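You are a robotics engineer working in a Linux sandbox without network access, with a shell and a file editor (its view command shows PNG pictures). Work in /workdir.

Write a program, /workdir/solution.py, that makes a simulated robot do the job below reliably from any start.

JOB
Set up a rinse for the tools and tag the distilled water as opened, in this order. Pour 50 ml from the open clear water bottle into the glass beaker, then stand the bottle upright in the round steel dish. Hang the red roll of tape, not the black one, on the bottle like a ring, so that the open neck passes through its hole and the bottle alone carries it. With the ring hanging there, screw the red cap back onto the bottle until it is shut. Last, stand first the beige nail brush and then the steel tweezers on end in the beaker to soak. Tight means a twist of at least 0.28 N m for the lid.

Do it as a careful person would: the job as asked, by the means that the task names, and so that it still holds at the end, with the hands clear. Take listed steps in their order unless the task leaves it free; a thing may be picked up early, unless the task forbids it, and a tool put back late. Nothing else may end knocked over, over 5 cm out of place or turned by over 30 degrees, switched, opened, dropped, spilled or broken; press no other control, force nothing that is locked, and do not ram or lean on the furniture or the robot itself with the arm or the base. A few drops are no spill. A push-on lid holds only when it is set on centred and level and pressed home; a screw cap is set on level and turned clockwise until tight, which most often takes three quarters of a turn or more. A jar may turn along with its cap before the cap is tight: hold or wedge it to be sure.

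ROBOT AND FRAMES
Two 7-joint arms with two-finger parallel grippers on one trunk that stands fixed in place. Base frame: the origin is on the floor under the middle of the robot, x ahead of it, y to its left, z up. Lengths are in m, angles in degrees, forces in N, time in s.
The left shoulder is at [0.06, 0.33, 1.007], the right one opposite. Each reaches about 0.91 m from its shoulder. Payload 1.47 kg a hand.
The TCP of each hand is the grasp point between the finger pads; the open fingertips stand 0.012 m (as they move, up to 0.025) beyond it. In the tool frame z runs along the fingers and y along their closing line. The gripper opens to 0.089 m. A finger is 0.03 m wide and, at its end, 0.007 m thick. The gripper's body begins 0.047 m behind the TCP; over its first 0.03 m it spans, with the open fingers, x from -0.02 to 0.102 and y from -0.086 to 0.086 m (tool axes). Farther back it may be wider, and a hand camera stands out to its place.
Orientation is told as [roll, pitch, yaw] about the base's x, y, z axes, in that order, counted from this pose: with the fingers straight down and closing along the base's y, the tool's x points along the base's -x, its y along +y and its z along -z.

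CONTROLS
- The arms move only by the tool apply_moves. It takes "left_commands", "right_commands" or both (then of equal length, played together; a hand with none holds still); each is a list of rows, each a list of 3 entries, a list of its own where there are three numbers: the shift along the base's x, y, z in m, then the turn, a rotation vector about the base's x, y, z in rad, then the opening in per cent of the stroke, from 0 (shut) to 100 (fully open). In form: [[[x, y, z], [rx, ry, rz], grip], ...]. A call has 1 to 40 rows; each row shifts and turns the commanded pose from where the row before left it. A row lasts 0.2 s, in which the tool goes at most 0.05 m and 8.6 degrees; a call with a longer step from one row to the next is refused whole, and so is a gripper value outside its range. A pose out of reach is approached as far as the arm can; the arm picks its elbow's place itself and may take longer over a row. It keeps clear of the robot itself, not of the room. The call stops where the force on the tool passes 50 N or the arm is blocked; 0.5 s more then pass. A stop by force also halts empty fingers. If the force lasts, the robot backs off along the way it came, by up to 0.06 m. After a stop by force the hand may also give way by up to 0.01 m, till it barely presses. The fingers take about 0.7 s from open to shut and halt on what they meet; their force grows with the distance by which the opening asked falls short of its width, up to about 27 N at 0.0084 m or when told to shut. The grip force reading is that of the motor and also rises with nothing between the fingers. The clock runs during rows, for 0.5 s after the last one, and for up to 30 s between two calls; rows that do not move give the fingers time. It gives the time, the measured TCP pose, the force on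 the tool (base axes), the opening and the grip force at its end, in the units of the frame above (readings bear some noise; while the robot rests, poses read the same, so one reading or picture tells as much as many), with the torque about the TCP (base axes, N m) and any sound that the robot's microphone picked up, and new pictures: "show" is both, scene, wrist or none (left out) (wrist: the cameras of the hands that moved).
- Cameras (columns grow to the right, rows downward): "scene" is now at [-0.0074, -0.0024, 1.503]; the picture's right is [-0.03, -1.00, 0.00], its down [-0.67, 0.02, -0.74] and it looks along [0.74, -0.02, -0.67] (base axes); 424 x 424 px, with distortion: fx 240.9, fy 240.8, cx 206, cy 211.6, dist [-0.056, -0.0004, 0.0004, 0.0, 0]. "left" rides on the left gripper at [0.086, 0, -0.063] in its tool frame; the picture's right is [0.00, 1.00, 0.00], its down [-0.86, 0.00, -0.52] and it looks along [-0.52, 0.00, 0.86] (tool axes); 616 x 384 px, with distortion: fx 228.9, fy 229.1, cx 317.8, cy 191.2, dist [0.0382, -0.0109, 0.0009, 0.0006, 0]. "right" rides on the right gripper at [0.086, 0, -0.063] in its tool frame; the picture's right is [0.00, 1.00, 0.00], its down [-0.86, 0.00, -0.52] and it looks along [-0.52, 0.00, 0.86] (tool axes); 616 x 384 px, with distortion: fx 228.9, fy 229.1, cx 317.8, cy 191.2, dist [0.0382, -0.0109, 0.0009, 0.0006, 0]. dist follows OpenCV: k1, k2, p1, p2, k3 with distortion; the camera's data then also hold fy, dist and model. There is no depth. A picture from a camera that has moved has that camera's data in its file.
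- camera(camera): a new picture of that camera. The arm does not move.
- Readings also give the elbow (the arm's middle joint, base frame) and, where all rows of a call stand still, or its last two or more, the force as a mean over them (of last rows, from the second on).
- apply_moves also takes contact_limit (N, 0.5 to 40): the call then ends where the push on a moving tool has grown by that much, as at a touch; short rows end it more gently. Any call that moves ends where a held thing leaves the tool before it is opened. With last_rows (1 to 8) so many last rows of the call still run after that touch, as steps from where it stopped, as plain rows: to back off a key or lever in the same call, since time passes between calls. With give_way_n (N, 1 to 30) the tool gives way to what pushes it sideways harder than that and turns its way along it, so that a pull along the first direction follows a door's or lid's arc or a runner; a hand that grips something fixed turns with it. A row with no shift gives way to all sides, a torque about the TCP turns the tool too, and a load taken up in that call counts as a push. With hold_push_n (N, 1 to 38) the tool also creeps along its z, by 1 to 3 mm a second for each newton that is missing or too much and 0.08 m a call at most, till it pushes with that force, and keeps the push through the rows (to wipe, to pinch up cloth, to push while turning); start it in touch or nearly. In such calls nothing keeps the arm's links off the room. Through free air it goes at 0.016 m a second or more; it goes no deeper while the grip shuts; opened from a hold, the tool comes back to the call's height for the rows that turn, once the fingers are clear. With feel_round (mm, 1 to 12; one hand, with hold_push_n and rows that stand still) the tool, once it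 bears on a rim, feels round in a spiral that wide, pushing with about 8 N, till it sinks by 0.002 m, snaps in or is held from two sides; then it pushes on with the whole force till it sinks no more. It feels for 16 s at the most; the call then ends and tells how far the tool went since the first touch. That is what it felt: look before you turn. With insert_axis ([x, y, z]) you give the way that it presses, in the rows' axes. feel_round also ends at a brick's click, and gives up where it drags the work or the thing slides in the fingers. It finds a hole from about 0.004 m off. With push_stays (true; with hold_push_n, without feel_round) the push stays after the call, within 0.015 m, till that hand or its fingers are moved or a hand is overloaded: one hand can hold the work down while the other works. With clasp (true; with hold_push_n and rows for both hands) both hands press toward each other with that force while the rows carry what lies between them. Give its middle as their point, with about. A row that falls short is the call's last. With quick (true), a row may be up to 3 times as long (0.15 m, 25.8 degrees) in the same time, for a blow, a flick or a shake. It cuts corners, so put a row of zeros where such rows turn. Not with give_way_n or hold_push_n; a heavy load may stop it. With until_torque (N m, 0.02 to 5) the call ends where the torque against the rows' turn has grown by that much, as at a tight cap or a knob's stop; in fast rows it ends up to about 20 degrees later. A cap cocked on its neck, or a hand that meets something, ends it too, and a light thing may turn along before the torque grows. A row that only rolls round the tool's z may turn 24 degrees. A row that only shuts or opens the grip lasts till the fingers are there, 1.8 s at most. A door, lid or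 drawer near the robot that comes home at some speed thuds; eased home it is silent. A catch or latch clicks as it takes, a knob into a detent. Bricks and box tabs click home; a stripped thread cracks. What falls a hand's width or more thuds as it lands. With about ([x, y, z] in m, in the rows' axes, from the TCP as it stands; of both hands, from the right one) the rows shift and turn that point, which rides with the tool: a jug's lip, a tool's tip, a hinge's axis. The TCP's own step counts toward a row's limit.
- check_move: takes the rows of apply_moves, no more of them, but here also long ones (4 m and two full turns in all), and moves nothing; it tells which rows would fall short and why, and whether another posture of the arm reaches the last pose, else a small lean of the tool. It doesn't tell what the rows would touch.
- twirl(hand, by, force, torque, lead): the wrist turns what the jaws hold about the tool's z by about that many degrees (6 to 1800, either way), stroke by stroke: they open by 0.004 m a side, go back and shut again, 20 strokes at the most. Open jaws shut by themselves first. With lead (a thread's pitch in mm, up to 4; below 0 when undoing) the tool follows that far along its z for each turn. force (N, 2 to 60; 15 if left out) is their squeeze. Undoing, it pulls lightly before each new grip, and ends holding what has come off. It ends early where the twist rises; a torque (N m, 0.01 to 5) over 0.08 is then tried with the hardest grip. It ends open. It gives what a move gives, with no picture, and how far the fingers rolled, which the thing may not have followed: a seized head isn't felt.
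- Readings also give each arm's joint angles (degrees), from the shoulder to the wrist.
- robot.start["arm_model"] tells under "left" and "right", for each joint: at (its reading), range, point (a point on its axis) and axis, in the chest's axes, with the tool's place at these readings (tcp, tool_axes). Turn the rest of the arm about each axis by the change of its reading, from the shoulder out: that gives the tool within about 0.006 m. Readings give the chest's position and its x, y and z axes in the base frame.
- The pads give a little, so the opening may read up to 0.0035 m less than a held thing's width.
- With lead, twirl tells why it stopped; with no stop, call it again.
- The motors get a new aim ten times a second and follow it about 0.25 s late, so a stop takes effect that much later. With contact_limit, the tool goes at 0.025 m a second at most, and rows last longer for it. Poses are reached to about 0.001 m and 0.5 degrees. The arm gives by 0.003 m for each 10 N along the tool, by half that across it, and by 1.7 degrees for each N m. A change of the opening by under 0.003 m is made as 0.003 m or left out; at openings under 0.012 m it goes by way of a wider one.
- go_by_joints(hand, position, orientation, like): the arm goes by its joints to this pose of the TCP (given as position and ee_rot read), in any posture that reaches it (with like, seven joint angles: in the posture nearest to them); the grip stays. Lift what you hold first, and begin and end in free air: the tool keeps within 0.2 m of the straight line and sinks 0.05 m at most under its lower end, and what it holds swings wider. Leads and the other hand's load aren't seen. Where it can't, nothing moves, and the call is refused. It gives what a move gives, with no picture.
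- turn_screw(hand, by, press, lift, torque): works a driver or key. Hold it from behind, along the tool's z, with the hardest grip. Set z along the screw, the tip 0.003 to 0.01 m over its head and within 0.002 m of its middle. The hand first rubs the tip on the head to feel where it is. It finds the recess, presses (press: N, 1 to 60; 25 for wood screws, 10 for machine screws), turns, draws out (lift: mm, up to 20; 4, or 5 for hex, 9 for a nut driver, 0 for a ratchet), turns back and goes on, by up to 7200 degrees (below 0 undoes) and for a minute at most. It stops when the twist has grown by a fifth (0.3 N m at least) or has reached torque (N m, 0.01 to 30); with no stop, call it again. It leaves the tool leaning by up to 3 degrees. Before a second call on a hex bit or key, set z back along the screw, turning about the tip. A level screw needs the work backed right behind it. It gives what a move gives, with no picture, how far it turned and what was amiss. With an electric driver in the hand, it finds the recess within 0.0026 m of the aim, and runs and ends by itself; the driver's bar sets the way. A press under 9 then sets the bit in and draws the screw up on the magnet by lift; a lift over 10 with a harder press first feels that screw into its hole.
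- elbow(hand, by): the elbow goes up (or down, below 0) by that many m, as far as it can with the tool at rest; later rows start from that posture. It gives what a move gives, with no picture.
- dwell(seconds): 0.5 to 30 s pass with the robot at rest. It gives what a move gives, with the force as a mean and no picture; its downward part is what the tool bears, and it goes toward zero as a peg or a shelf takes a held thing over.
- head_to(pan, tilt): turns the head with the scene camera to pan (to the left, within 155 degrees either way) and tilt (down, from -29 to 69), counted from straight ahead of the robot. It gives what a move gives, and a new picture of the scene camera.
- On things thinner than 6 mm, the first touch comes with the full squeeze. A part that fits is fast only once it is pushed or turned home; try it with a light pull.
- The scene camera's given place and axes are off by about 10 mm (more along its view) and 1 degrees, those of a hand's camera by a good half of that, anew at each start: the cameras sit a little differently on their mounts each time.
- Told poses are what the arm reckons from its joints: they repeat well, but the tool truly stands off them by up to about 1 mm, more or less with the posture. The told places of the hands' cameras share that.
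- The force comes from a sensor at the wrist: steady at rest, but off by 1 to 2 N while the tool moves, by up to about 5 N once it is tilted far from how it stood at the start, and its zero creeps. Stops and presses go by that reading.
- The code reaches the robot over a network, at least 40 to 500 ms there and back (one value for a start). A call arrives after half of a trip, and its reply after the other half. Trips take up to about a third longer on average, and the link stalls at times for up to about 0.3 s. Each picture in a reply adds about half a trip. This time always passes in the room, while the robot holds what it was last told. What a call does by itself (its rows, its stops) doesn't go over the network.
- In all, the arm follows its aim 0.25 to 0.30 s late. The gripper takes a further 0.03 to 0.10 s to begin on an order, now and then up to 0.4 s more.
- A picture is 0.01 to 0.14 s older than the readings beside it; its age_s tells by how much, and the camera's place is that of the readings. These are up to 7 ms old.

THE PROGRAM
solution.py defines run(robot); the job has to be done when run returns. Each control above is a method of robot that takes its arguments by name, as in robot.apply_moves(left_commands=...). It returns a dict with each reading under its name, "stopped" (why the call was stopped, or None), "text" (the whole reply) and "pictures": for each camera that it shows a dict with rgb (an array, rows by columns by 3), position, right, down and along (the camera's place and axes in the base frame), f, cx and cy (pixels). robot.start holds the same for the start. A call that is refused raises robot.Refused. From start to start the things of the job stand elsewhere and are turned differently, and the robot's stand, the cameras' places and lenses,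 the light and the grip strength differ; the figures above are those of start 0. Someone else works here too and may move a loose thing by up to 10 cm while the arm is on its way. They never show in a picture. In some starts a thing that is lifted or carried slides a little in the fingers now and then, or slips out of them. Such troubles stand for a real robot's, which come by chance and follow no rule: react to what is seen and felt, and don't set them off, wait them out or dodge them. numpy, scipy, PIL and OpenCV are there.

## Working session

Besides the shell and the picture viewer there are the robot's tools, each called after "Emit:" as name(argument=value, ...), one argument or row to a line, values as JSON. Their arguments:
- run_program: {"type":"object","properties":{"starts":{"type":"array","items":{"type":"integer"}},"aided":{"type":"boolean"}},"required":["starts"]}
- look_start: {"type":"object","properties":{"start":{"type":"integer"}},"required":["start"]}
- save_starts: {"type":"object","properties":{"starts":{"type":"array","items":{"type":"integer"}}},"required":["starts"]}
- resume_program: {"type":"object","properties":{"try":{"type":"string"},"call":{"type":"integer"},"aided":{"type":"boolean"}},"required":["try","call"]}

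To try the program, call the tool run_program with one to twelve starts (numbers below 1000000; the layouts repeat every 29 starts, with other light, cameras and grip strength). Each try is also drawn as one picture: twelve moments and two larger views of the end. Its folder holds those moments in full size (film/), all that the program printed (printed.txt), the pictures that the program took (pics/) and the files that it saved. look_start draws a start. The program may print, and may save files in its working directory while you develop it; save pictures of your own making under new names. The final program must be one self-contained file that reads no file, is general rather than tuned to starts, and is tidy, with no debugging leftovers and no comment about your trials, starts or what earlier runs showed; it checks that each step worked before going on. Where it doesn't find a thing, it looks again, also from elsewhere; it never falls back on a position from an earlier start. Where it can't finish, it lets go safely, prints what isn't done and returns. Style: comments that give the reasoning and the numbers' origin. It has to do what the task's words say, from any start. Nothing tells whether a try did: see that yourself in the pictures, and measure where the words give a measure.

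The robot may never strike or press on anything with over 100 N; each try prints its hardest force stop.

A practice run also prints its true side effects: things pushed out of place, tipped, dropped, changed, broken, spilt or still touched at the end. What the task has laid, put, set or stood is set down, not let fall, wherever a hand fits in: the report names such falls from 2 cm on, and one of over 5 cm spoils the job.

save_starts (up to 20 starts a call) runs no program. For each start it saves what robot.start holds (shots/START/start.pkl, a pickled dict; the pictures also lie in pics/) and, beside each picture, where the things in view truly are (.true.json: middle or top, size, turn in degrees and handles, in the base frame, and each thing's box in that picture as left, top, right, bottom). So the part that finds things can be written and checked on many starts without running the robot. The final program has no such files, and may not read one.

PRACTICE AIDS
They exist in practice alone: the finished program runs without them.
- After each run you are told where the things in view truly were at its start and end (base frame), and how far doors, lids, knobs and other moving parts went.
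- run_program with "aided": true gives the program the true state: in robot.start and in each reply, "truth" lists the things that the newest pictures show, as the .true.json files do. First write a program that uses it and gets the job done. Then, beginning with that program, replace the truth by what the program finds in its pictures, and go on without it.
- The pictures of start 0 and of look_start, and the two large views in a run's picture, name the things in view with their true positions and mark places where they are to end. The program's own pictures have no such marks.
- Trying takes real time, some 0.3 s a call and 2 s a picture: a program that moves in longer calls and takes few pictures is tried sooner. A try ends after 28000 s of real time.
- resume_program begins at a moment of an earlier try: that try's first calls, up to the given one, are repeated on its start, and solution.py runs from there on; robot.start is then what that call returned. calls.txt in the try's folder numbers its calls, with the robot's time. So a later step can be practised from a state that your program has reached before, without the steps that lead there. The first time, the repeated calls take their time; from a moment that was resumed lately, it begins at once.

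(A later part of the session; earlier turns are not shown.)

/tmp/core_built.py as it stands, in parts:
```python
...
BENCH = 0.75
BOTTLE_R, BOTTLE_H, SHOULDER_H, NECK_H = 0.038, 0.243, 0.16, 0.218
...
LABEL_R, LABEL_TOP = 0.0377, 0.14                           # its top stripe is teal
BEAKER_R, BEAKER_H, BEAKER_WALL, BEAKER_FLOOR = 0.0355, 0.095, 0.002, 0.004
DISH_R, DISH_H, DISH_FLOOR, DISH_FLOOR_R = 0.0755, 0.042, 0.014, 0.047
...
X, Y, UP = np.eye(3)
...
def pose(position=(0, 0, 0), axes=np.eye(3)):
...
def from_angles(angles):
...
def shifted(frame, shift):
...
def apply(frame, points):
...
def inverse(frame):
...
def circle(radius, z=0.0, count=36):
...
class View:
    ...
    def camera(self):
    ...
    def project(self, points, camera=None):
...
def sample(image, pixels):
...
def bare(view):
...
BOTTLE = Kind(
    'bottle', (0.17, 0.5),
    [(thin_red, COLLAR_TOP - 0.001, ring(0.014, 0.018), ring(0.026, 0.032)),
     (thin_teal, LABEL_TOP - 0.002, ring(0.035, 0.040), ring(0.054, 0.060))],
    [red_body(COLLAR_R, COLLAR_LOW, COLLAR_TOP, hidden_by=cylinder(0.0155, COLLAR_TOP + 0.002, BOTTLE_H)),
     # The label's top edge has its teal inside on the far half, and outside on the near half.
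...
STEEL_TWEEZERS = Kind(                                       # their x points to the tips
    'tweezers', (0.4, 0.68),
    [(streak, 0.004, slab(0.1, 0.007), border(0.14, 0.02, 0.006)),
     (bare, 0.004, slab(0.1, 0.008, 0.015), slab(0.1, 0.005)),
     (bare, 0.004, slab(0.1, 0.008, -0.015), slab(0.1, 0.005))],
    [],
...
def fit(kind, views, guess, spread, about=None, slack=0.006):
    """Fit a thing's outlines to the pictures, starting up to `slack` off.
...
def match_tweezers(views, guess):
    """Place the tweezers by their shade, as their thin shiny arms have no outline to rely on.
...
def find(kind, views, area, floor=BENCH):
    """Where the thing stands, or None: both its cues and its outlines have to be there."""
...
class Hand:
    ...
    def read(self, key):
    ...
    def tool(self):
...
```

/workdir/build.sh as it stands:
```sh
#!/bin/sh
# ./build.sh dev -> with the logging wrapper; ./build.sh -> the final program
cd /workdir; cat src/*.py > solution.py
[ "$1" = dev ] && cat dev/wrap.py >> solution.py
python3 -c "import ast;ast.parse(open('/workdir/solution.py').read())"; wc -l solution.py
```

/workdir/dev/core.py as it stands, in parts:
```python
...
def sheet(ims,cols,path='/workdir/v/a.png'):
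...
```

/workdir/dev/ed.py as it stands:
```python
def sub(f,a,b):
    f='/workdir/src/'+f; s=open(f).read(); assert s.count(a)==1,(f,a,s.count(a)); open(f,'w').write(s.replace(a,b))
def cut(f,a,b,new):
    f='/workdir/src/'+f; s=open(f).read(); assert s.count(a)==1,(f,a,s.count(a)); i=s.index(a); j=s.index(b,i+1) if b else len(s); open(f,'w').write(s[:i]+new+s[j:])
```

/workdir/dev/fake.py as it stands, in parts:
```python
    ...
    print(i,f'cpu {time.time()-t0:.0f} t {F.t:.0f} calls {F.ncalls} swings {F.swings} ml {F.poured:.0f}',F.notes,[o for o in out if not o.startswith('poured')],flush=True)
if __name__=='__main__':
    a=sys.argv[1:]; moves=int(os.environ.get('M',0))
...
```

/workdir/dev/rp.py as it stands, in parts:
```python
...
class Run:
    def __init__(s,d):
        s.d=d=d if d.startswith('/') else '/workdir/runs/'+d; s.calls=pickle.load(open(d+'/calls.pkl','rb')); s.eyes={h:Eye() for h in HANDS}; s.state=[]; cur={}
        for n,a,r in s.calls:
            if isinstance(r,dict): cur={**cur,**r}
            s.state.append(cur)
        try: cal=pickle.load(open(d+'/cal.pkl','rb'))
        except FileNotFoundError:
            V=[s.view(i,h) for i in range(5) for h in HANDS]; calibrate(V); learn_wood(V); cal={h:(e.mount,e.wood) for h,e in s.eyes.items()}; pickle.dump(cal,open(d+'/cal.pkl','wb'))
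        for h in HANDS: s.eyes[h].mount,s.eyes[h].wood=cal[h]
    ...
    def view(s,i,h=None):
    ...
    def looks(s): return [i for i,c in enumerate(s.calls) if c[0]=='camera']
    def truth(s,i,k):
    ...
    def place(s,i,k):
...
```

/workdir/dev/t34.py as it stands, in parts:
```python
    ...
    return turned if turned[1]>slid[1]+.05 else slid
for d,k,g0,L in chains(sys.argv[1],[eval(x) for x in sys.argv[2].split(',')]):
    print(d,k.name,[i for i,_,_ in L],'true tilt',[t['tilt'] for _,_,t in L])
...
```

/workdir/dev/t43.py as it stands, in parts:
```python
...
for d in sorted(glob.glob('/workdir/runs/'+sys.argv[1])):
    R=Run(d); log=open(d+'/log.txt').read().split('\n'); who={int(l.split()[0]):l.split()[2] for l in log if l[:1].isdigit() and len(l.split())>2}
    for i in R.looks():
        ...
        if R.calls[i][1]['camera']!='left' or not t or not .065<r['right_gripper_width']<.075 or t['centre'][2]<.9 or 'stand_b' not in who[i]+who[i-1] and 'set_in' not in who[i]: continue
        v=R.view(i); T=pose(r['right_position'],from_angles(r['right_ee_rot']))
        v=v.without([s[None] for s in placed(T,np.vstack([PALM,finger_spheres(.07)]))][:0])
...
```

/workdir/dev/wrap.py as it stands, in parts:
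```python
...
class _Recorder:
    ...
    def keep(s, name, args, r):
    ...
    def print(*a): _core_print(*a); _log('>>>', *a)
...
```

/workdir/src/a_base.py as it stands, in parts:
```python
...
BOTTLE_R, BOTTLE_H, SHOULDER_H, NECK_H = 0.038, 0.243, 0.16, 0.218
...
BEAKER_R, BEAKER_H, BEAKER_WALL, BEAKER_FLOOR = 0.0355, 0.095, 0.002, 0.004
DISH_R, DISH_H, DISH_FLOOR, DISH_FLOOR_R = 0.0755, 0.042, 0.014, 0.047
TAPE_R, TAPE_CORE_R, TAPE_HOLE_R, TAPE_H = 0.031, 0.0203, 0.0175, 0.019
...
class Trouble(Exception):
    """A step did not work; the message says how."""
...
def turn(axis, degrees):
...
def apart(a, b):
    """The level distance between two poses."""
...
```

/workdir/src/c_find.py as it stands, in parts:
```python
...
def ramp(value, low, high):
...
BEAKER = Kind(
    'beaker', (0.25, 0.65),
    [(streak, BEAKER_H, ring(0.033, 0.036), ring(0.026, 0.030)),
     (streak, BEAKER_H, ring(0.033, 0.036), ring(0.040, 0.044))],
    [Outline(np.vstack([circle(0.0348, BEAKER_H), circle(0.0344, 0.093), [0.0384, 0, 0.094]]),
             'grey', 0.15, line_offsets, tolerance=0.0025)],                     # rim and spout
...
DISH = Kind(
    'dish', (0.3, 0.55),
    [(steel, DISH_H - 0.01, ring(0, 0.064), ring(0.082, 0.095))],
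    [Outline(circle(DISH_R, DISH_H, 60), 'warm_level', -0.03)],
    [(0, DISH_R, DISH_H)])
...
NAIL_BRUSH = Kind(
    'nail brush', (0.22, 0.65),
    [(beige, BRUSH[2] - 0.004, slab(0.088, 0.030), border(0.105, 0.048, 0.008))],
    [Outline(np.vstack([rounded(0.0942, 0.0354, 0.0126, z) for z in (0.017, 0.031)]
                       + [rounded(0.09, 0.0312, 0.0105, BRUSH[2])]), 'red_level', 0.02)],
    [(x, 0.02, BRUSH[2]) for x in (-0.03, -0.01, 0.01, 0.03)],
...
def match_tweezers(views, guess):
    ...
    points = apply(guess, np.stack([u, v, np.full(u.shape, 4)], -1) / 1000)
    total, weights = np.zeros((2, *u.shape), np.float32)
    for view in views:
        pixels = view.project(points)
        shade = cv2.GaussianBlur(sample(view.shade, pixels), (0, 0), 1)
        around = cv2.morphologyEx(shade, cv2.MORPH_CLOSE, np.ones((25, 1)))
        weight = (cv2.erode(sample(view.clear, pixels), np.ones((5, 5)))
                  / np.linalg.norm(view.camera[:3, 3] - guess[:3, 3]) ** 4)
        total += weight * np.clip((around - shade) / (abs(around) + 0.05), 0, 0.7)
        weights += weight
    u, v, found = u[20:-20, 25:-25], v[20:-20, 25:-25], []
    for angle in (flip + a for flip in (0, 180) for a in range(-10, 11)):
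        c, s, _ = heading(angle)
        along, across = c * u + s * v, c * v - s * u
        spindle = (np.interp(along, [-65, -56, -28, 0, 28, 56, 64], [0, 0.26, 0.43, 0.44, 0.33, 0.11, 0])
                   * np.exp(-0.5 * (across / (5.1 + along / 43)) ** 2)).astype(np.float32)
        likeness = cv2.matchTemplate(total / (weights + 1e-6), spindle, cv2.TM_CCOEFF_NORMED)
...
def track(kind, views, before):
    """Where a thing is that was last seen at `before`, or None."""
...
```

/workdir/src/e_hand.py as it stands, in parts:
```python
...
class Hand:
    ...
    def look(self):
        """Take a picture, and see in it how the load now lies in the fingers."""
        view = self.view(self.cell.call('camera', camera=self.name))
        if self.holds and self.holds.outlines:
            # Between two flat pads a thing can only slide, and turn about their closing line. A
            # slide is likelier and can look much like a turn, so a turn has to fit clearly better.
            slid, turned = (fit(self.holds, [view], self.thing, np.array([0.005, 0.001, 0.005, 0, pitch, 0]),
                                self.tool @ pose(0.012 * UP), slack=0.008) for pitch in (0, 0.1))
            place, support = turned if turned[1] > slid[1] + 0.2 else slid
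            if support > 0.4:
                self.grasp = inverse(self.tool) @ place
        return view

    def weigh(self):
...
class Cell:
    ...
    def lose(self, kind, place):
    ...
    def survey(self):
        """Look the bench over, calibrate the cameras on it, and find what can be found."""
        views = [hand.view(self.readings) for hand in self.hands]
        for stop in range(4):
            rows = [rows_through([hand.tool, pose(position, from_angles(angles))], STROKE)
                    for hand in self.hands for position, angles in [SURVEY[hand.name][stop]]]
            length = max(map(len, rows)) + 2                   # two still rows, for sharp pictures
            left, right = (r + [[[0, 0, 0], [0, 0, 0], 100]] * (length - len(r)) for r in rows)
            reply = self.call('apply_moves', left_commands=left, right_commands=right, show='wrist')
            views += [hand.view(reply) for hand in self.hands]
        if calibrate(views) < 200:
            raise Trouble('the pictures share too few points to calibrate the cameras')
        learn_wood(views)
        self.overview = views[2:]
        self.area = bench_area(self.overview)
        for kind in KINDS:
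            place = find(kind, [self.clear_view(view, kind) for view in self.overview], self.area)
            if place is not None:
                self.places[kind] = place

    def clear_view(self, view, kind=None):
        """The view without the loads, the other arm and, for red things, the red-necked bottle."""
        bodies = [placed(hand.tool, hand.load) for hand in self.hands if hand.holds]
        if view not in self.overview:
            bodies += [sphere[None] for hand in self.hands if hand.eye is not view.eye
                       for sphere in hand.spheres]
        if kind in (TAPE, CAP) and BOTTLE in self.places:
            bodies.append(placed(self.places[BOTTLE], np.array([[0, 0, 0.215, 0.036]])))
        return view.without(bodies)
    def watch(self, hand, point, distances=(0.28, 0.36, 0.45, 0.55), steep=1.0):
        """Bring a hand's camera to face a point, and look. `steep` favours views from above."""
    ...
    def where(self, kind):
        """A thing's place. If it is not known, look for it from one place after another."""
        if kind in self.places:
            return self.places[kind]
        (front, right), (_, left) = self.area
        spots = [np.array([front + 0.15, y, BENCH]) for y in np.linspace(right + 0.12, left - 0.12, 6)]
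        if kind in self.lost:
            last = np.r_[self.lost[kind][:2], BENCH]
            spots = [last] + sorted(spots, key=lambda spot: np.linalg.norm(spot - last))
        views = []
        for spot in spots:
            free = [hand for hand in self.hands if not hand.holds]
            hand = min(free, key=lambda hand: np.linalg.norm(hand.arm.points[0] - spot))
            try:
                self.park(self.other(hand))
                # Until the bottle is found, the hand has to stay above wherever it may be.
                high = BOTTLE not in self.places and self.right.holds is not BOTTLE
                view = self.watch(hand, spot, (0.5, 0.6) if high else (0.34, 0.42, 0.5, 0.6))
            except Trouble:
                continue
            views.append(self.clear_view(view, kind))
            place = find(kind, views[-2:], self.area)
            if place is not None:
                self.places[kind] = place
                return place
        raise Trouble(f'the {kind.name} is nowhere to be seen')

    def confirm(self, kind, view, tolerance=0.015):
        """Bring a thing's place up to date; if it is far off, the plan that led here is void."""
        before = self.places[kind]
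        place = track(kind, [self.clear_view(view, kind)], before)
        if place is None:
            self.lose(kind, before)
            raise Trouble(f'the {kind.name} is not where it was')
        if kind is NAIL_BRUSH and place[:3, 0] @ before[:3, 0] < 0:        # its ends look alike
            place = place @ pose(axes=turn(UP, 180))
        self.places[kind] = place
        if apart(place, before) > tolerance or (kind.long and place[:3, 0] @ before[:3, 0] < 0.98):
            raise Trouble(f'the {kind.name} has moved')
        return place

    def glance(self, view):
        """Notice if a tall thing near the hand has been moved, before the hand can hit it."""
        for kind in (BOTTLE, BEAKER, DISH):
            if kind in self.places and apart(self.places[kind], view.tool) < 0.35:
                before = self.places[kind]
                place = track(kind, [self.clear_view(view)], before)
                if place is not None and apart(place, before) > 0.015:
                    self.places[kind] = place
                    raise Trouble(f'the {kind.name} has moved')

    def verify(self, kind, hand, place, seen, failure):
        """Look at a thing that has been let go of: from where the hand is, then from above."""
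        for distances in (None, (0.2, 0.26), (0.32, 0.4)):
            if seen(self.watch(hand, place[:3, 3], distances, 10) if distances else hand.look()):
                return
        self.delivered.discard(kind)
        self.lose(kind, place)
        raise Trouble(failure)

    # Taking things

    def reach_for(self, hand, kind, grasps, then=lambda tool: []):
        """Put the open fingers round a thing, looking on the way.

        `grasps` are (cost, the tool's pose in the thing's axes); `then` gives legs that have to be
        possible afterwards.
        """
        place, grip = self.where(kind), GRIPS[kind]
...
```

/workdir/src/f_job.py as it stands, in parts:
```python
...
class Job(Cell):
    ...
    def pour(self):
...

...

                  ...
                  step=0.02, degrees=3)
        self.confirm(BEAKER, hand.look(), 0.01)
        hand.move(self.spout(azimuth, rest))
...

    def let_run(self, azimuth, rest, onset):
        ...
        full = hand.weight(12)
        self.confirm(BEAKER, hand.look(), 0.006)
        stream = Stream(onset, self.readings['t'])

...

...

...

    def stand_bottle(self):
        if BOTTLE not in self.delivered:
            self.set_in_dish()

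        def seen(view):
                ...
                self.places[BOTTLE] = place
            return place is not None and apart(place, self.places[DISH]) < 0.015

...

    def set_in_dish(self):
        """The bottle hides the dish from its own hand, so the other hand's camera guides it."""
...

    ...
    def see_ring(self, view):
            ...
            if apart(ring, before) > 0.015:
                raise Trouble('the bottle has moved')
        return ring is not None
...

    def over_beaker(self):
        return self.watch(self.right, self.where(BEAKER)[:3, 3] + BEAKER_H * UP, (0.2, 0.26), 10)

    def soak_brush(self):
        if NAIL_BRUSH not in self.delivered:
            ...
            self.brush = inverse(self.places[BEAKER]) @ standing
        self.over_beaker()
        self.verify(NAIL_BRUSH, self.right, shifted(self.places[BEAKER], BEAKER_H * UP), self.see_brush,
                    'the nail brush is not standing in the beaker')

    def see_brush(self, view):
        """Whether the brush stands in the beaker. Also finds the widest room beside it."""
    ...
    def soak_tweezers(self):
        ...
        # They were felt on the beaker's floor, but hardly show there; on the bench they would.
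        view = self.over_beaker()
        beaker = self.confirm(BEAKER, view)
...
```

```bash
cd /workdir/dev; export OMP_NUM_THREADS=1 OPENBLAS_NUM_THREADS=1; cat > t45.py <<'E'
# left views of the held bottle over the dish, with circles at true place
from rp import *
def cases(pat='01[0-9]*'):
    for d in sorted(glob.glob('/workdir/runs/'+pat)):
        R=Run(d); log=open(d+'/log.txt').read().split('\n'); who={int(l.split()[0]):l.split()[2] for l in log if l[:1].isdigit() and len(l.split())>2}
        for i in R.looks():
            if 'set_in_dish' in who[i] and R.calls[i][1]['camera']=='left' and R.truth(i,BOTTLE): yield d[-12:],R,i
if __name__=='__main__':
  ims=[]
  for d,R,i in cases():
    v=R.view(i); t=R.truth(i,BOTTLE); P=R.place(i,BOTTLE); c=v.project(P[:3,3]+.05*UP); k=2
    T=pose(R.state[i]['right_position'],from_angles(R.state[i]['right_ee_rot']))
    print(d,i,t['tilt'],'cam in tool',apply(inverse(T),v.camera[:3,3]))
    M=np.array([[-k,0,150+k*c[0]],[0,-k,150+k*c[1]]]); im=cv2.warpAffine(v.rgb,M,(300,300),flags=cv2.INTER_CUBIC)
    for h in (0.015,):
        for q in v.project(apply(P,circle(LABEL_R,h,24))): cv2.circle(im,tuple(((q@M[:,:2].T+M[:,2])*16).astype(int)),12,(0,255,0),-1,cv2.LINE_AA,4)
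    cv2.putText(im,f'{d[-3:]} {i} {t["tilt"]}',(2,12),0,.4,(255,255,0)); ims.append(im)
  sheet(ims,5)
E
python3 t45.py
```

```text
012_start203 83 2 cam in tool [ 0.05 -0.22 -0.12]
012_start203 86 2 cam in tool [ 0.11 -0.22 -0.12]
012_start204 229 2 cam in tool [0.23 0.04 0.03]
012_start204 232 3 cam in tool [0.29 0.04 0.03]
012_start205 82 0 cam in tool [ 0.03 -0.22 -0.09]
012_start205 85 0 cam in tool [ 0.09 -0.22 -0.08]
012_start206 73 1 cam in tool [ 0.04 -0.22 -0.12]
012_start206 76 1 cam in tool [ 0.1  -0.22 -0.13]
```

View /workdir/v/a.png

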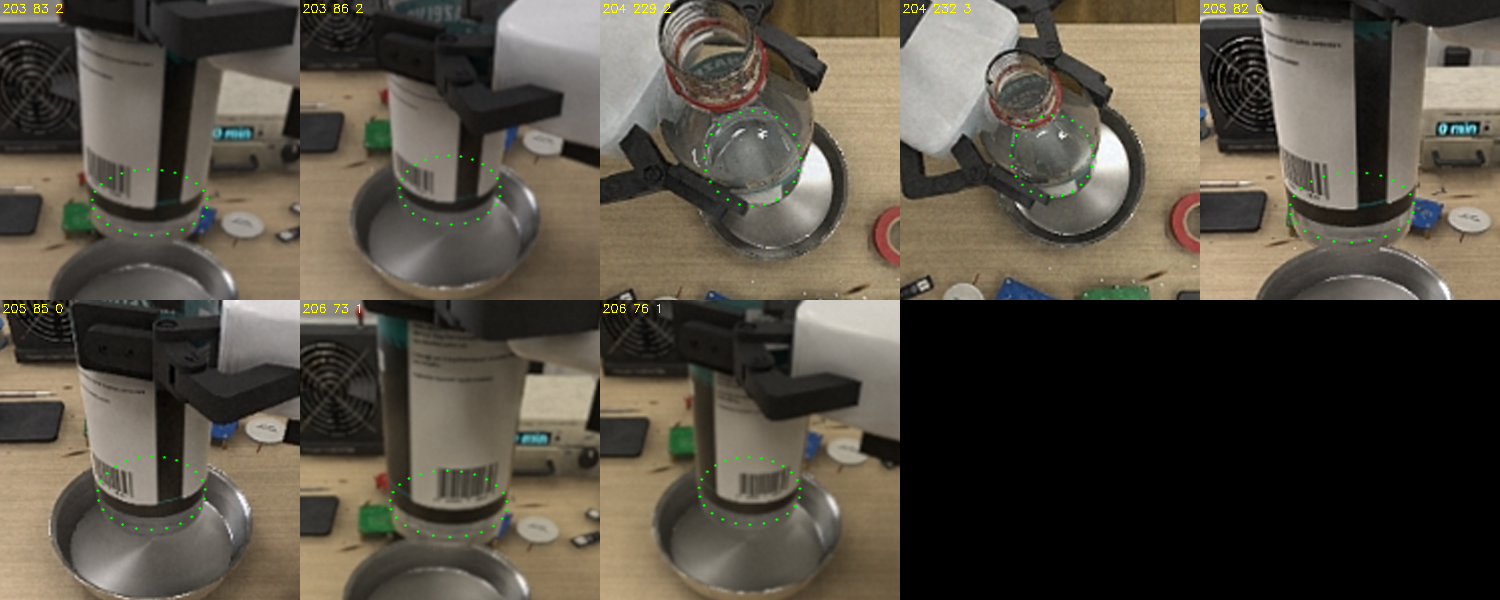

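```bash
cd /workdir/dev; export OMP_NUM_THREADS=1 OPENBLAS_NUM_THREADS=1; python3 - <<'E'
s=open('t34.py').read()
s=s.replace("for d,k,g0,L in chains","""def keep(k,v,thing):
    pads=v.tool@pose(.012*UP)
    F=[fit(k,[v],thing,np.array([s,s/5,s,0,p,0]),pads,slack=.008) for s,p in ((.001,0),(.005,0),(.005,.1))]
    return max(zip(F,(0,.15,.35)),key=lambda f:f[0][1]-f[1])[0]
def keep0(k,v,thing):
    pads=v.tool@pose(.012*UP)
    F=[fit(k,[v],thing,np.array([s,s/5,s,0,p,0]),pads,slack=.008) for s,p in ((.0001,0),(.005,0),(.005,.1))]
    return max(zip(F,(0,.15,.35)),key=lambda f:f[0][1]-f[1])[0]
for d,k,g0,L in chains""")
open('t34.py','w').write(s)
E
python3 t34.py '01[12]*' BOTTLE old,keep0 | cut -c1-700
```

```text
011_start205 bottle [20, 22, 30, 32, 111, 114] true tilt [0, 0, 70, 89, 1, 1]
    old    0.92 (0,0) -0.0 | 0.88 (-0,1) -0.0 | 0.80 (-1,0) -0.0 | 0.76 (-1,-1) -0.0 | 0.85 (-0,0) -0.0 | 0.88 (0,1) -0.0
    keep0  0.77 (0,-0) -0.0 | 0.80 (-0,0) -0.0 | 0.79 (-1,0) -0.0 | 0.77 (-1,-0) +0.0 | 0.71 (-1,0) -0.0 | 0.73 (0,0) -0.0
011_start206 bottle [20, 22, 30, 32, 97, 100] true tilt [0, 0, 70, 89, 6, 6]
    old    0.94 (-3,1) -0.0 | 0.96 (-2,1) -0.0 | 0.84 (-3,0) +0.0 | 0.75 (-3,-1) +0.0 | 0.91 (-3,-2) +0.0 | 0.89 (-3,-3) +0.0
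    keep0  0.89 (-2,-0) +0.0 | 0.89 (-1,-0) +0.0 | 0.84 (-3,-0) +0.0 | 0.75 (-3,-0) +0.0 | 0.96 (-4,0) +0.0 | 0.92 (-4,-0) +0.0
011_start207 bottle [20, 22, 30, 32, 92, 95] true tilt [0, 0, 70, 90, 1, 1]
    old    0.92 (0,4) -0.0 | 0.86 (0,4) -0.0 | 0.73 (0,3) -0.0 | 0.66 (-1,3) -0.0 | 0.87 (0,3) -0.0 | 0.89 (0,3) -0.0
    keep0  0.92 (0,4) -0.0 | 0.82 (0,5) -0.0 | 0.72 (-0,3) -0.0 | 0.68 (-1,3) -0.0 | 0.76 (-0,4) -0.0 | 0.76 (-0,4) -0.0
011_start208 bottle [20, 22, 30, 32, 91, 94] true tilt [0, 0, 69, 88, 3, 2]
    old    0.79 (-2,1) -0.0 | 0.74 (-1,1) -0.0 | 0.64 (-3,2) -0.0 | 0.63 (-4,2) -0.0 | 0.77 (-1,2) -0.0 | 0.70 (-2,2) -0.0
    keep0  0.79 (-2,1) -0.0 | 0.73 (-1,1) -0.0 | 0.53 (-3,2) -0.0 | 0.62 (-4,1) -0.0 | 0.83 (-2,2) -0.0 | 0.68 (-2,2) -0.0
012_start203 bottle [21, 29, 31, 45, 84, 87] true tilt [0, 70, 89, 89, 2, 2]
    old    0.91 (2,3) -0.0 | 0.84 (2,3) -0.0 | 0.66 (-0,4) -0.0 | 0.66 (-0,5) -0.0 | 0.77 (-0,3) -0.0 | 0.76 (1,3) -0.0
    keep0  0.86 (2,1) -0.0 | 0.88 (2,3) -0.0 | 0.56 (-0,3) -0.0 | 0.60 (-0,4) -0.0 | 0.67 (-0,4) -0.0 | 0.66 (1,4) -0.0
012_start204 bottle [21, 29, 31, 46, 48, 63, 65] true tilt [1, 70, 89, 70, 89, 70, 89]
    old    0.95 (0,0) -0.0 | 0.92 (-1,1) -0.0 | 0.88 (-2,1) -0.0 | 0.92 (-1,0) -0.0 | 0.89 (-2,1) -0.0 | 0.93 (-1,-1) -0.0 | 0.90 (-2,-1) -0.0
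    keep0  0.95 (0,0) -0.0 | 0.92 (-1,1) -0.0 | 0.88 (-2,1) -0.0 | 0.92 (-1,1) -0.0 | 0.88 (-2,1) -0.0 | 0.92 (-1,1) +0.0 | 0.90 (-2,-0) +0.0
012_start204 bottle [87, 105, 107, 122, 124, 139, 141] true tilt [0, 70, 89, 70, 89, 70, 89]
    old    0.98 (0,-1) +0.0 | 0.94 (-1,-1) +0.0 | 0.92 (-2,-2) +0.0 | 0.93 (-2,-1) -0.0 | 0.92 (-3,-2) -0.0 | 0.95 (-2,-0) -0.0 | 0.92 (-3,-0) -0.0
    keep0  0.98 (0,-1) +0.0 | 0.86 (-1,-0) +0.0 | 0.78 (-2,-1) +0.0 | 0.90 (-2,1) +0.0 | 0.77 (-4,5) +0.0 | 0.95 (-2,-0) +0.0 | 0.92 (-3,-1) +0.0
012_start204 bottle [163, 181, 183, 197, 230, 233] true tilt [3, 70, 89, 89, 2, 3]
    old    0.72 (3,6) -0.0 | 0.59 (1,11) -0.0 | 0.59 (-0,9) -0.0 | 0.62 (-0,9) -0.0 | 0.34 (-0,18) -0.0 | 0.30 (-0,18) -0.0
    keep0  0.67 (2,-2) -0.0 | 0.59 (1,-2) -0.0 | 0.60 (0,-1) -0.0 | 0.65 (-0,-0) -0.0 | 0.75 (-3,8) -0.0 | 0.86 (-2,1) -0.0
012_start205 bottle [21, 29, 31, 45, 83, 86] true tilt [0, 70, 89, 89, 0, 0]
    old    0.90 (0,0) -0.0 | 0.86 (-1,-0) -0.0 | 0.79 (-2,0) +0.0 | 0.81 (-1,1) +0.0 | 0.88 (0,1) +0.0 | 0.87 (0,1) +0.0
    keep0  0.82 (0,-1) -0.0 | 0.89 (-1,-1) +0.0 | 0.79 (-2,0) +0.0 | 0.82 (-1,0) +0.0 | 0.75 (0,0) +0.0 | 0.77 (0,0) +0.0
012_start206 bottle [21, 29, 31, 45, 74, 77] true tilt [0, 70, 89, 88, 1, 1]
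    old    0.96 (-2,1) +0.0 | 0.83 (-3,-0) +0.0 | 0.77 (-2,-1) +0.0 | 0.76 (-2,-1) +0.0 | 0.93 (-3,-2) +0.0 | 0.95 (-2,-2) +0.0
    keep0  0.92 (-1,-0) +0.0 | 0.77 (-3,1) +0.0 | 0.78 (-3,-0) +0.0 | 0.78 (-3,0) +0.0 | 0.93 (-3,-2) +0.0 | 0.95 (-3,-2) +0.0
```

```bash
cd /workdir/dev; export OMP_NUM_THREADS=1 OPENBLAS_NUM_THREADS=1; python3 t34.py '012_start204' BOTTLE keep | cut -c1-700;  python3 t34.py '01[12]*' TAPE,CAP,NAIL_BRUSH old,keep0 | cut -c1-700
```

```text
012_start204 bottle [21, 29, 31, 46, 48, 63, 65] true tilt [1, 70, 89, 70, 89, 70, 89]
    keep   0.96 (0,-0) -0.0 | 0.92 (-1,1) -0.0 | 0.87 (-2,1) -0.0 | 0.92 (-1,0) -0.0 | 0.89 (-2,1) -0.0 | 0.93 (-1,-1) -0.0 | 0.90 (-2,-1) -0.0
012_start204 bottle [87, 105, 107, 122, 124, 139, 141] true tilt [0, 70, 89, 70, 89, 70, 89]
    keep   0.98 (0,-1) +0.0 | 0.93 (-1,-1) +0.0 | 0.92 (-2,-2) +0.0 | 0.92 (-2,-1) -0.0 | 0.92 (-3,-2) -0.0 | 0.95 (-2,-0) -0.0 | 0.92 (-3,-0) -0.0
012_start204 bottle [163, 181, 183, 197, 230, 233] true tilt [3, 70, 89, 89, 2, 3]
    keep   0.72 (3,4) -0.0 | 0.59 (1,9) -0.0 | 0.62 (-0,9) -0.0 | 0.62 (-0,9) -0.0 | 0.31 (-0,18) -0.0 | 0.31 (-0,18) -0.0
012_start203 red tape [103, 106, 108] true tilt [0, 0, 0]
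    old    1.00 (0,-1) -0.0 | 1.00 (2,-1) -0.0 | 0.99 (2,-1) -0.0
    keep0  0.94 (-0,1) -0.0 | 1.00 (2,-1) -0.0 | 0.99 (2,-1) -0.0
012_start203 cap [122, 125, 128, 132, 134] true tilt [0, 0, 0, 0, 0]
    old    1.00 (0,-1) -0.0 | 1.00 (3,-2) -0.0 | 1.00 (3,-2) +0.0 | 1.00 (3,-2) +0.0 | 0.80 (2,-2) +0.0
    keep0  1.00 (0,-0) -0.0 | 0.98 (0,0) -0.0 | 1.00 (3,-2) -0.0 | 1.00 (3,-2) -0.0 | 0.78 (3,-2) -0.0
012_start203 nail brush [153, 156, 158] true tilt [0, 90, 90]
    old    0.95 (3,0) -0.0 | 0.99 (-1,1) -0.0 | 1.00 (-1,1) -0.0
    keep0  0.95 (3,0) -0.0 | 0.99 (-1,1) -0.0 | 1.00 (-2,1) +0.0
012_start204 red tape [249, 252, 254] true tilt [0, 0, 0]
    old    0.99 (-1,-0) +0.0 | 1.00 (1,-0) +0.0 | 0.99 (1,-1) +0.0
    keep0  0.99 (-1,-0) +0.0 | 1.00 (1,-0) -0.0 | 0.99 (1,-1) +0.0
012_start204 cap [268, 271, 274, 278, 280] true tilt [0, 0, 0, 0, 0]
    old    1.00 (1,-1) +0.0 | 0.96 (1,-1) +0.0 | 0.96 (1,-1) +0.0 | 0.96 (1,-1) +0.0 | 0.83 (1,-1) +0.0
    keep0  1.00 (1,-1) +0.0 | 1.00 (1,-0) -0.0 | 1.00 (1,-0) -0.0 | 0.98 (0,-0) -0.0 | 0.80 (1,-1) -0.0
012_start204 nail brush [312, 315, 317] true tilt [0, 90, 90]
    old    0.89 (-0,-1) +0.0 | 1.00 (3,-1) +0.0 | 1.00 (3,-1) +0.0
    keep0  0.89 (-0,-1) +0.0 | 1.00 (3,-1) +0.0 | 1.00 (3,-1) +0.0
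012_start205 red tape [102, 105, 107] true tilt [0, 0, 0]
    old    1.00 (0,-2) +0.0 | 1.00 (0,-1) +0.0 | 0.98 (0,-1) +0.0
    keep0  0.96 (-1,-1) -0.0 | 0.99 (-0,-1) -0.0 | 0.98 (-0,-1) -0.0
012_start205 cap [121, 124, 127, 131, 133] true tilt [0, 0, 0, 0, 0]
    old    1.00 (-0,-1) -0.0 | 1.00 (0,-2) +0.0 | 1.00 (0,-2) +0.0 | 1.00 (0,-2) +0.0 | 0.82 (1,-1) +0.0
    keep0  1.00 (-1,-0) -0.0 | 1.00 (-0,-1) -0.0 | 1.00 (-0,-1) -0.0 | 1.00 (-0,-1) -0.0 | 0.83 (0,-1) -0.0
012_start205 nail brush [152, 155, 157] true tilt [0, 90, 90]
    old    0.98 (1,-1) +0.0 | 1.00 (2,-2) +0.0 | 1.00 (2,-1) +0.0
    keep0  0.94 (0,0) -0.0 | 1.00 (1,-0) -0.0 | 0.91 (0,-0) -0.0
012_start206 red tape [93, 96, 98] true tilt [1, 1, 0]
    old    1.00 (0,-1) +0.0 | 1.00 (1,-0) +0.0 | 0.98 (1,-1) +0.0
    keep0  1.00 (0,-1) +0.0 | 1.00 (1,-0) -0.0 | 0.98 (1,-1) -0.0
012_start206 cap [112, 115, 118, 122, 124] true tilt [0, 0, 0, 0, 0]
    old    1.00 (1,-1) -0.0 | 1.00 (1,-3) -0.0 | 1.00 (1,-3) -0.0 | 1.00 (1,-3) -0.0 | 0.82 (0,-2) -0.0
    keep0  1.00 (-0,-0) +0.0 | 1.00 (1,-3) -0.0 | 1.00 (1,-3) +0.0 | 1.00 (1,-3) +0.0 | 0.83 (1,-3) -0.0
012_start206 nail brush [154, 157, 159] true tilt [0, 90, 90]
    old    1.00 (-0,-0) +0.0 | 0.86 (3,-3) +0.0 | 0.79 (-0,-2) +0.0
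    keep0  1.00 (-0,-0) +0.0 | 0.86 (3,-3) +0.0 | 0.76 (2,-4) -0.0
```

```bash
cd /workdir/dev; export OMP_NUM_THREADS=1 OPENBLAS_NUM_THREADS=1; cat > t46.py <<'E'
from rp import *
R=Run('012_start206'); ims=[]
for i in (170,177):
    v=R.view(i); P=R.place(i,STEEL_TWEEZERS); print(P[:3,3],match_tweezers([v],P)[1])
    u, w = np.meshgrid(np.arange(-100, 101), np.arange(-40, 41)); px=v.project(apply(P, np.stack([u, w, np.full(u.shape, 4)], -1) / 1000))
    shade = cv2.GaussianBlur(sample(v.shade, px), (0, 0), 1); around = cv2.morphologyEx(shade, cv2.MORPH_CLOSE, np.ones((25, 1)))
    g=lambda a:np.dstack([np.clip(a*255,0,255).astype(np.uint8)]*3)
    for im in (sample(v.rgb,px),g(np.clip((around - shade) / (abs(around) + 0.05), 0, 0.7)),g(sample(bare(v),px)),g(sample(v.yellowness,px)*2+.5)):
        ims.append(cv2.resize(im,None,fx=2,fy=2))
sheet(ims,4)
E
python3 t46.py
```

```text
[ 0.54 -0.18  0.75] 0.29216146469116194
[ 0.54 -0.18  0.75] 0.39065396785736073
```

View /workdir/v/a.png

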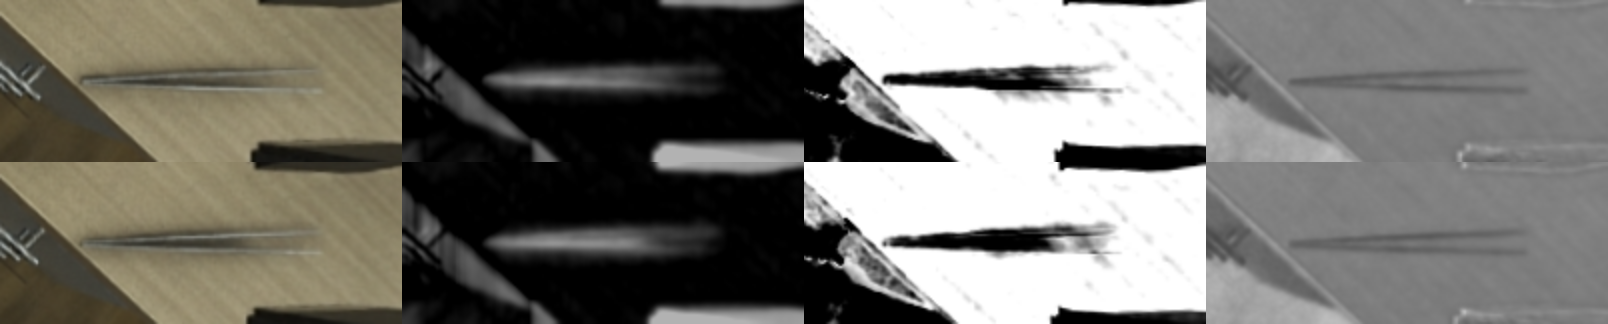

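```bash
cd /workdir/dev; export OMP_NUM_THREADS=1 OPENBLAS_NUM_THREADS=1; python3 t12.py tweezers > /tmp/before.txt; python3 - <<'E'
from ed import *
sub('c_find.py',"""        around = cv2.morphologyEx(shade, cv2.MORPH_CLOSE, np.ones((25, 1)))
""","""        around, on_wood = (cv2.morphologyEx(image, cv2.MORPH_CLOSE, np.ones((25, 1)))
                           for image in (shade, sample(bare(view), pixels)))
""")
sub('c_find.py',"total += weight * np.clip((around - shade)","total += weight * on_wood * np.clip((around - shade)")
cut('e_hand.py',"            # Between two flat pads","            if support > 0.4:","""            # Between two flat pads a thing can only slide, and turn about their closing line. A
            # turn can look much like a slide, and of the bottle too little shows to fit it anew
            # each time: so the simpler guess wins unless another fits clearly better.
            fits = [(fit(self.holds, [view], self.thing, np.array([slide, slide / 5, slide, 0, pitch, 0]),
                         self.tool @ pose(0.012 * UP), slack=0.008), bonus)
                    for slide, pitch, bonus in ((0, 0, 0.35 * (self.holds is BOTTLE)),
                                                (0.005, 0, 0.2), (0.005, 0.1, 0))]
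            (place, support), _ = max(fits, key=lambda f: f[0][1] + f[1])
""")
cut('e_hand.py',"    def confirm(","    def glance(",'''    def confirm(self, kind, view, glimpse=False):
        """Bring a thing's place up to date; if it is far off, the plan that led here is void.

        A glimpse of a short piece of its outline can tell only that it is still there.
        """
        before = self.places[kind]
        place = track(kind, [self.clear_view(view, kind)], before)
        if place is None:
            self.lose(kind, before)
            raise Trouble(f'lost sight of the {kind.name}')
        if kind is NAIL_BRUSH and place[:3, 0] @ before[:3, 0] < 0:        # its ends look alike
            place = place @ pose(axes=turn(UP, 180))
        if apart(place, before) > 0.015 or (kind.long and place[:3, 0] @ before[:3, 0] < 0.98):
            self.places[kind] = place
            raise Trouble(f'the {kind.name} had been moved')
        if not glimpse:
            self.places[kind] = place
        return self.places[kind]

''')
sub('e_hand.py',"raise Trouble(f'the {kind.name} has moved')","raise Trouble(f'the {kind.name} had been moved')")
sub('e_hand.py',"raise Trouble(f'the {kind.name} is nowhere to be seen')","raise Trouble(f'found no {kind.name} anywhere')")
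sub('f_job.py',"self.confirm(BEAKER, hand.look(), 0.01)","self.confirm(BEAKER, hand.look(), glimpse=True)")
sub('f_job.py',"self.confirm(BEAKER, hand.look(), 0.006)","self.confirm(BEAKER, hand.look(), glimpse=True)")
sub('f_job.py',"apart(place, self.places[DISH]) < 0.015","apart(place, self.places[DISH]) < DISH_FLOOR_R - BOTTLE_R")
sub('a_base.py',"0.0755, 0.042, 0.014, 0.047","0.0755, 0.042, 0.014, 0.058")
E
grep -n DISH_FLOOR_R ../src/*; python3 t46.py; cat /tmp/before.txt; python3 t12.py tweezers
```

```text
../src/a_base.py:25:DISH_R, DISH_H, DISH_FLOOR, DISH_FLOOR_R = 0.0755, 0.042, 0.014, 0.058
../src/f_job.py:216:            return place is not None and apart(place, self.places[DISH]) < DISH_FLOOR_R - BOTTLE_R
[ 0.54 -0.18  0.75] 0.46337074041366566
[ 0.54 -0.18  0.75] 0.4988220930099486
tweezers (0.4, 0.68)
[[0.93 0.75 0.76 0.68 0.88 0.6  0.83 0.92 0.9  0.85 0.69 0.84 0.68 0.56 0.78 0.93 0.71 0.72 0.9  0.6  0.93 0.78 0.72 0.71]
 [0.89 0.95 0.95 0.76 0.96 0.86 0.96 0.93 0.92 0.96 0.96 0.93 0.87 0.83 0.9  0.92 0.94 0.87 0.95 0.88 0.93 0.94 0.93 0.84]
 [1.41 1.11 0.59 1.11 0.57 3.78 1.21 1.4  2.16 0.66 1.95 2.24 2.24 2.04 2.88 2.24 2.31 2.37 1.79 2.19 3.   1.43 2.85 2.35]
 [0.56 0.   0.44 0.49 0.56 0.   0.   0.6  0.51 0.51 0.42 0.   0.   0.   0.   0.55 0.46 0.48 0.55 0.   0.56 0.51 0.46 0.51]
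 [0.45 0.   0.22 0.41 0.4  0.   0.   0.59 0.35 0.3  0.3  0.   0.   0.   0.   0.47 0.44 0.32 0.38 0.   0.55 0.52 0.34 0.43]]
tweezers (0.4, 0.68)
[[0.93 0.75 0.76 0.68 0.88 0.6  0.83 0.92 0.9  0.85 0.69 0.84 0.68 0.56 0.78 0.93 0.71 0.72 0.9  0.6  0.93 0.78 0.72 0.71]
 [0.89 0.95 0.95 0.8  0.96 0.92 0.96 0.92 0.92 0.96 0.96 0.93 0.91 0.92 0.94 0.92 0.94 0.91 0.95 0.9  0.93 0.94 0.93 0.88]
 [1.41 1.11 0.59 2.03 0.57 3.78 1.21 1.4  3.06 0.66 1.95 1.41 2.24 2.24 1.93 2.24 2.31 2.08 1.79 2.19 3.   1.43 2.85 2.31]
 [0.56 0.   0.44 0.49 0.56 0.   0.   0.6  0.51 0.51 0.42 0.   0.45 0.   0.   0.55 0.46 0.48 0.55 0.   0.56 0.51 0.46 0.51]
 [0.45 0.   0.22 0.57 0.4  0.   0.   0.61 0.37 0.3  0.3  0.   0.01 0.   0.   0.47 0.44 0.44 0.38 0.   0.55 0.54 0.34 0.56]]
```

```bash
cd /workdir/dev; export OMP_NUM_THREADS=1 OPENBLAS_NUM_THREADS=1; python3 - <<'E'
from ed import *
sub('c_find.py',"""        around, on_wood = (cv2.morphologyEx(image, cv2.MORPH_CLOSE, np.ones((25, 1)))
                           for image in (shade, sample(bare(view), pixels)))
""","""        around = cv2.morphologyEx(shade, cv2.MORPH_CLOSE, np.ones((25, 1)))
        on_wood = ramp(around / max(np.median(around[30:-30]), 0.05), 0.6, 0.8)   # not beyond its edge
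""")
E
python3 t46.py; python3 t12.py tweezers; cat > t47.py <<'E'
# tweezers support in all close looks
from rp import *
for d in sorted(glob.glob('/workdir/runs/'+sys.argv[1])):
    R=Run(d); log=open(d+'/log.txt').read().split('\n'); who={int(l.split()[0]):l.split()[2] for l in log if l[:1].isdigit() and len(l.split())>2}; out=[]
    for i in R.looks():
        if 'soak_tweezers' in who[i] and ('reach_for' in who[i] or 'where' in who[i]) and 'truth' in R.calls[i][2] and R.truth(i,STEEL_TWEEZERS):
            P=R.place(i,STEEL_TWEEZERS); p,s=match_tweezers([R.view(i)],P); out.append(f'{i}:{s:.2f}({apart(p,P)*1000:.0f})')
    print(d[-12:],*out)
E
python3 t47.py '01[0-9]*'
```

```text
[ 0.54 -0.18  0.75] 0.8432308435440063
[ 0.54 -0.18  0.75] 0.8676198720932007
tweezers (0.4, 0.68)
[[0.93 0.75 0.76 0.68 0.88 0.6  0.83 0.92 0.9  0.85 0.69 0.84 0.68 0.56 0.78 0.93 0.71 0.72 0.9  0.6  0.93 0.78 0.72 0.71]
 [0.89 0.95 0.95 0.76 0.96 0.91 0.96 0.92 0.92 0.96 0.96 0.93 0.91 0.86 0.93 0.92 0.94 0.88 0.95 0.9  0.93 0.94 0.93 0.84]
 [1.41 1.11 0.59 1.08 0.57 3.78 1.21 1.4  3.06 0.66 1.95 2.24 2.24 2.24 1.93 2.24 2.31 1.66 1.79 2.19 3.   1.43 2.85 2.31]
 [0.56 0.   0.44 0.49 0.56 0.   0.   0.6  0.51 0.51 0.42 0.   0.   0.   0.   0.55 0.46 0.48 0.55 0.   0.56 0.51 0.46 0.51]
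 [0.45 0.   0.22 0.52 0.4  0.   0.   0.61 0.35 0.3  0.3  0.   0.   0.   0.   0.47 0.44 0.45 0.38 0.   0.55 0.54 0.34 0.54]]
010_start101
010_start109
010_start113
010_start116
011_start205 202:0.90(4) 206:0.91(4) 208:0.78(5) 212:0.95(2) 215:0.90(4) 219:0.94(2) 222:0.91(4) 224:0.87(4)
011_start206
011_start207
011_start208
012_start203 169:0.92(5) 171:0.91(4)
012_start204 328:0.88(4) 330:0.72(5) 343:0.91(2) 345:0.74(1)
012_start205 168:0.93(4) 170:0.83(4)
012_start206 170:0.84(1) 174:0.88(1) 177:0.87(1) 181:0.91(3) 184:0.84(1) 188:0.91(2) 191:0.84(1) 195:0.90(2) 198:0.87(1) 202:0.91(2) 205:0.86(1) 209:0.92(2) 212:0.87(1)
```

```bash
cd /workdir/dev; export OMP_NUM_THREADS=1 OPENBLAS_NUM_THREADS=1; python3 - <<'E'
from ed import *
cut('e_hand.py',"    def verify(","    # Taking things",'''    def verify(self, kind, hand, place, seen, failure, from_here=True):
        """Look at a thing that has been let go of: from where the hand is, then from above."""
        if from_here and seen(hand.look()):
            return
        for distances in ((0.2, 0.26), (0.32, 0.4)):
            if seen(self.watch(hand, place[:3, 3], distances, 10)):
                return
        self.delivered.discard(kind)
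        self.lose(kind, place)
        raise Trouble(failure)

''')
sub('e_hand.py',"""            place = find(kind, views[-2:], self.area)
""","""            in_dish = kind is BOTTLE and kind in self.delivered
            place = find(kind, views[-2:], self.area, BENCH + in_dish * DISH_FLOOR)
""")
cut('f_job.py',"            if place is not None:\n                self.places[BOTTLE] = place","    def set_in_dish",'''            if place is not None:
                self.places[BOTTLE] = place
            return place is not None

        self.verify(BOTTLE, self.right, shifted(self.where(BOTTLE), SHOULDER_H * UP), seen,
                    'the bottle is not standing in the dish')
        if apart(self.places[BOTTLE], self.places[DISH]) > DISH_FLOOR_R - BOTTLE_R:
            self.delivered.discard(BOTTLE)
            raise Trouble('the bottle is not standing on the flat of the dish')

''')
cut('f_job.py',"    def over_beaker(","    def soak_brush","")
cut('f_job.py',"        self.over_beaker()\n        self.verify(NAIL","    def see_brush","""        self.verify(NAIL_BRUSH, self.right, shifted(self.where(BEAKER), BEAKER_H * UP), self.see_brush,
                    'the nail brush is not standing in the beaker', from_here=False)

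""")
sub('f_job.py',"view = self.over_beaker()","view = self.watch(self.right, self.where(BEAKER)[:3, 3] + BEAKER_H * UP, (0.2, 0.26), 10)")
sub('f_job.py',"raise Trouble('the bottle has moved')","raise Trouble('the bottle had been moved')")
E
cat all.sh; timeout 500 sh all.sh 2>&1 | tail -32 | cut -c1-150; cd ..; ./build.sh dev
```

```text
export OMP_NUM_THREADS=1 OPENBLAS_NUM_THREADS=1; cd /workdir/dev
(python3 fake.py $(seq 0 14) > /tmp/f1.txt & sleep 1; python3 fake.py $(seq 15 28) > /tmp/f2.txt; wait); cat /tmp/f1.txt /tmp/f2.txt | cut -c1-${W:-200}
0 cpu 6 t 275 calls 125 swings 0 ml 51 [] ['done']
1 cpu 7 t 301 calls 139 swings 2 ml 49 ['laid tweezers'] ['done']
2 cpu 6 t 271 calls 122 swings 0 ml 48 [] ['done']
3 cpu 7 t 280 calls 129 swings 2 ml 52 [] ['done']
4 cpu 5 t 277 calls 131 swings 4 ml 50 [] ['done']
5 cpu 5 t 271 calls 124 swings 0 ml 50 [] ['done']
6 cpu 5 t 277 calls 126 swings 0 ml 51 [] ['done']
7 cpu 5 t 280 calls 128 swings 3 ml 50 [] ['done']
8 cpu 5 t 272 calls 123 swings 0 ml 47 [] ['done']
9 cpu 4 t 275 calls 125 swings 0 ml 51 [] ['done']
10 cpu 4 t 266 calls 121 swings 0 ml 49 [] ['done']
11 cpu 5 t 270 calls 125 swings 0 ml 50 [] ['done']
12 cpu 6 t 275 calls 123 swings 0 ml 49 [] ['done']
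13 cpu 5 t 272 calls 126 swings 0 ml 51 [] ['done']
14 cpu 4 t 267 calls 122 swings 0 ml 47 [] ['done']
15 cpu 4 t 282 calls 134 swings 1 ml 53 [] ['done']
16 cpu 5 t 275 calls 123 swings 0 ml 45 [] ['done']
17 cpu 5 t 273 calls 127 swings 2 ml 51 [] ['done']
18 cpu 6 t 273 calls 125 swings 0 ml 53 [] ['done']
19 cpu 5 t 277 calls 127 swings 2 ml 52 [] ['done']
20 cpu 4 t 274 calls 127 swings 0 ml 51 [] ['stand the tweezers in the beaker: the right hand did not get there: out of reach', 'done']
21 cpu 5 t 280 calls 129 swings 1 ml 52 [] ['done']
22 cpu 6 t 276 calls 130 swings 1 ml 53 [] ['done']
23 cpu 7 t 278 calls 129 swings 1 ml 49 [] ['done']
24 cpu 4 t 272 calls 127 swings 1 ml 50 [] ['done']
25 cpu 6 t 294 calls 138 swings 8 ml 49 [] ['done']
26 cpu 4 t 280 calls 125 swings 0 ml 51 [] ['done']
27 cpu 6 t 280 calls 126 swings 0 ml 47 [] ['done']
28 cpu 5 t 278 calls 128 swings 2 ml 47 [] ['done']
2089 solution.py
```

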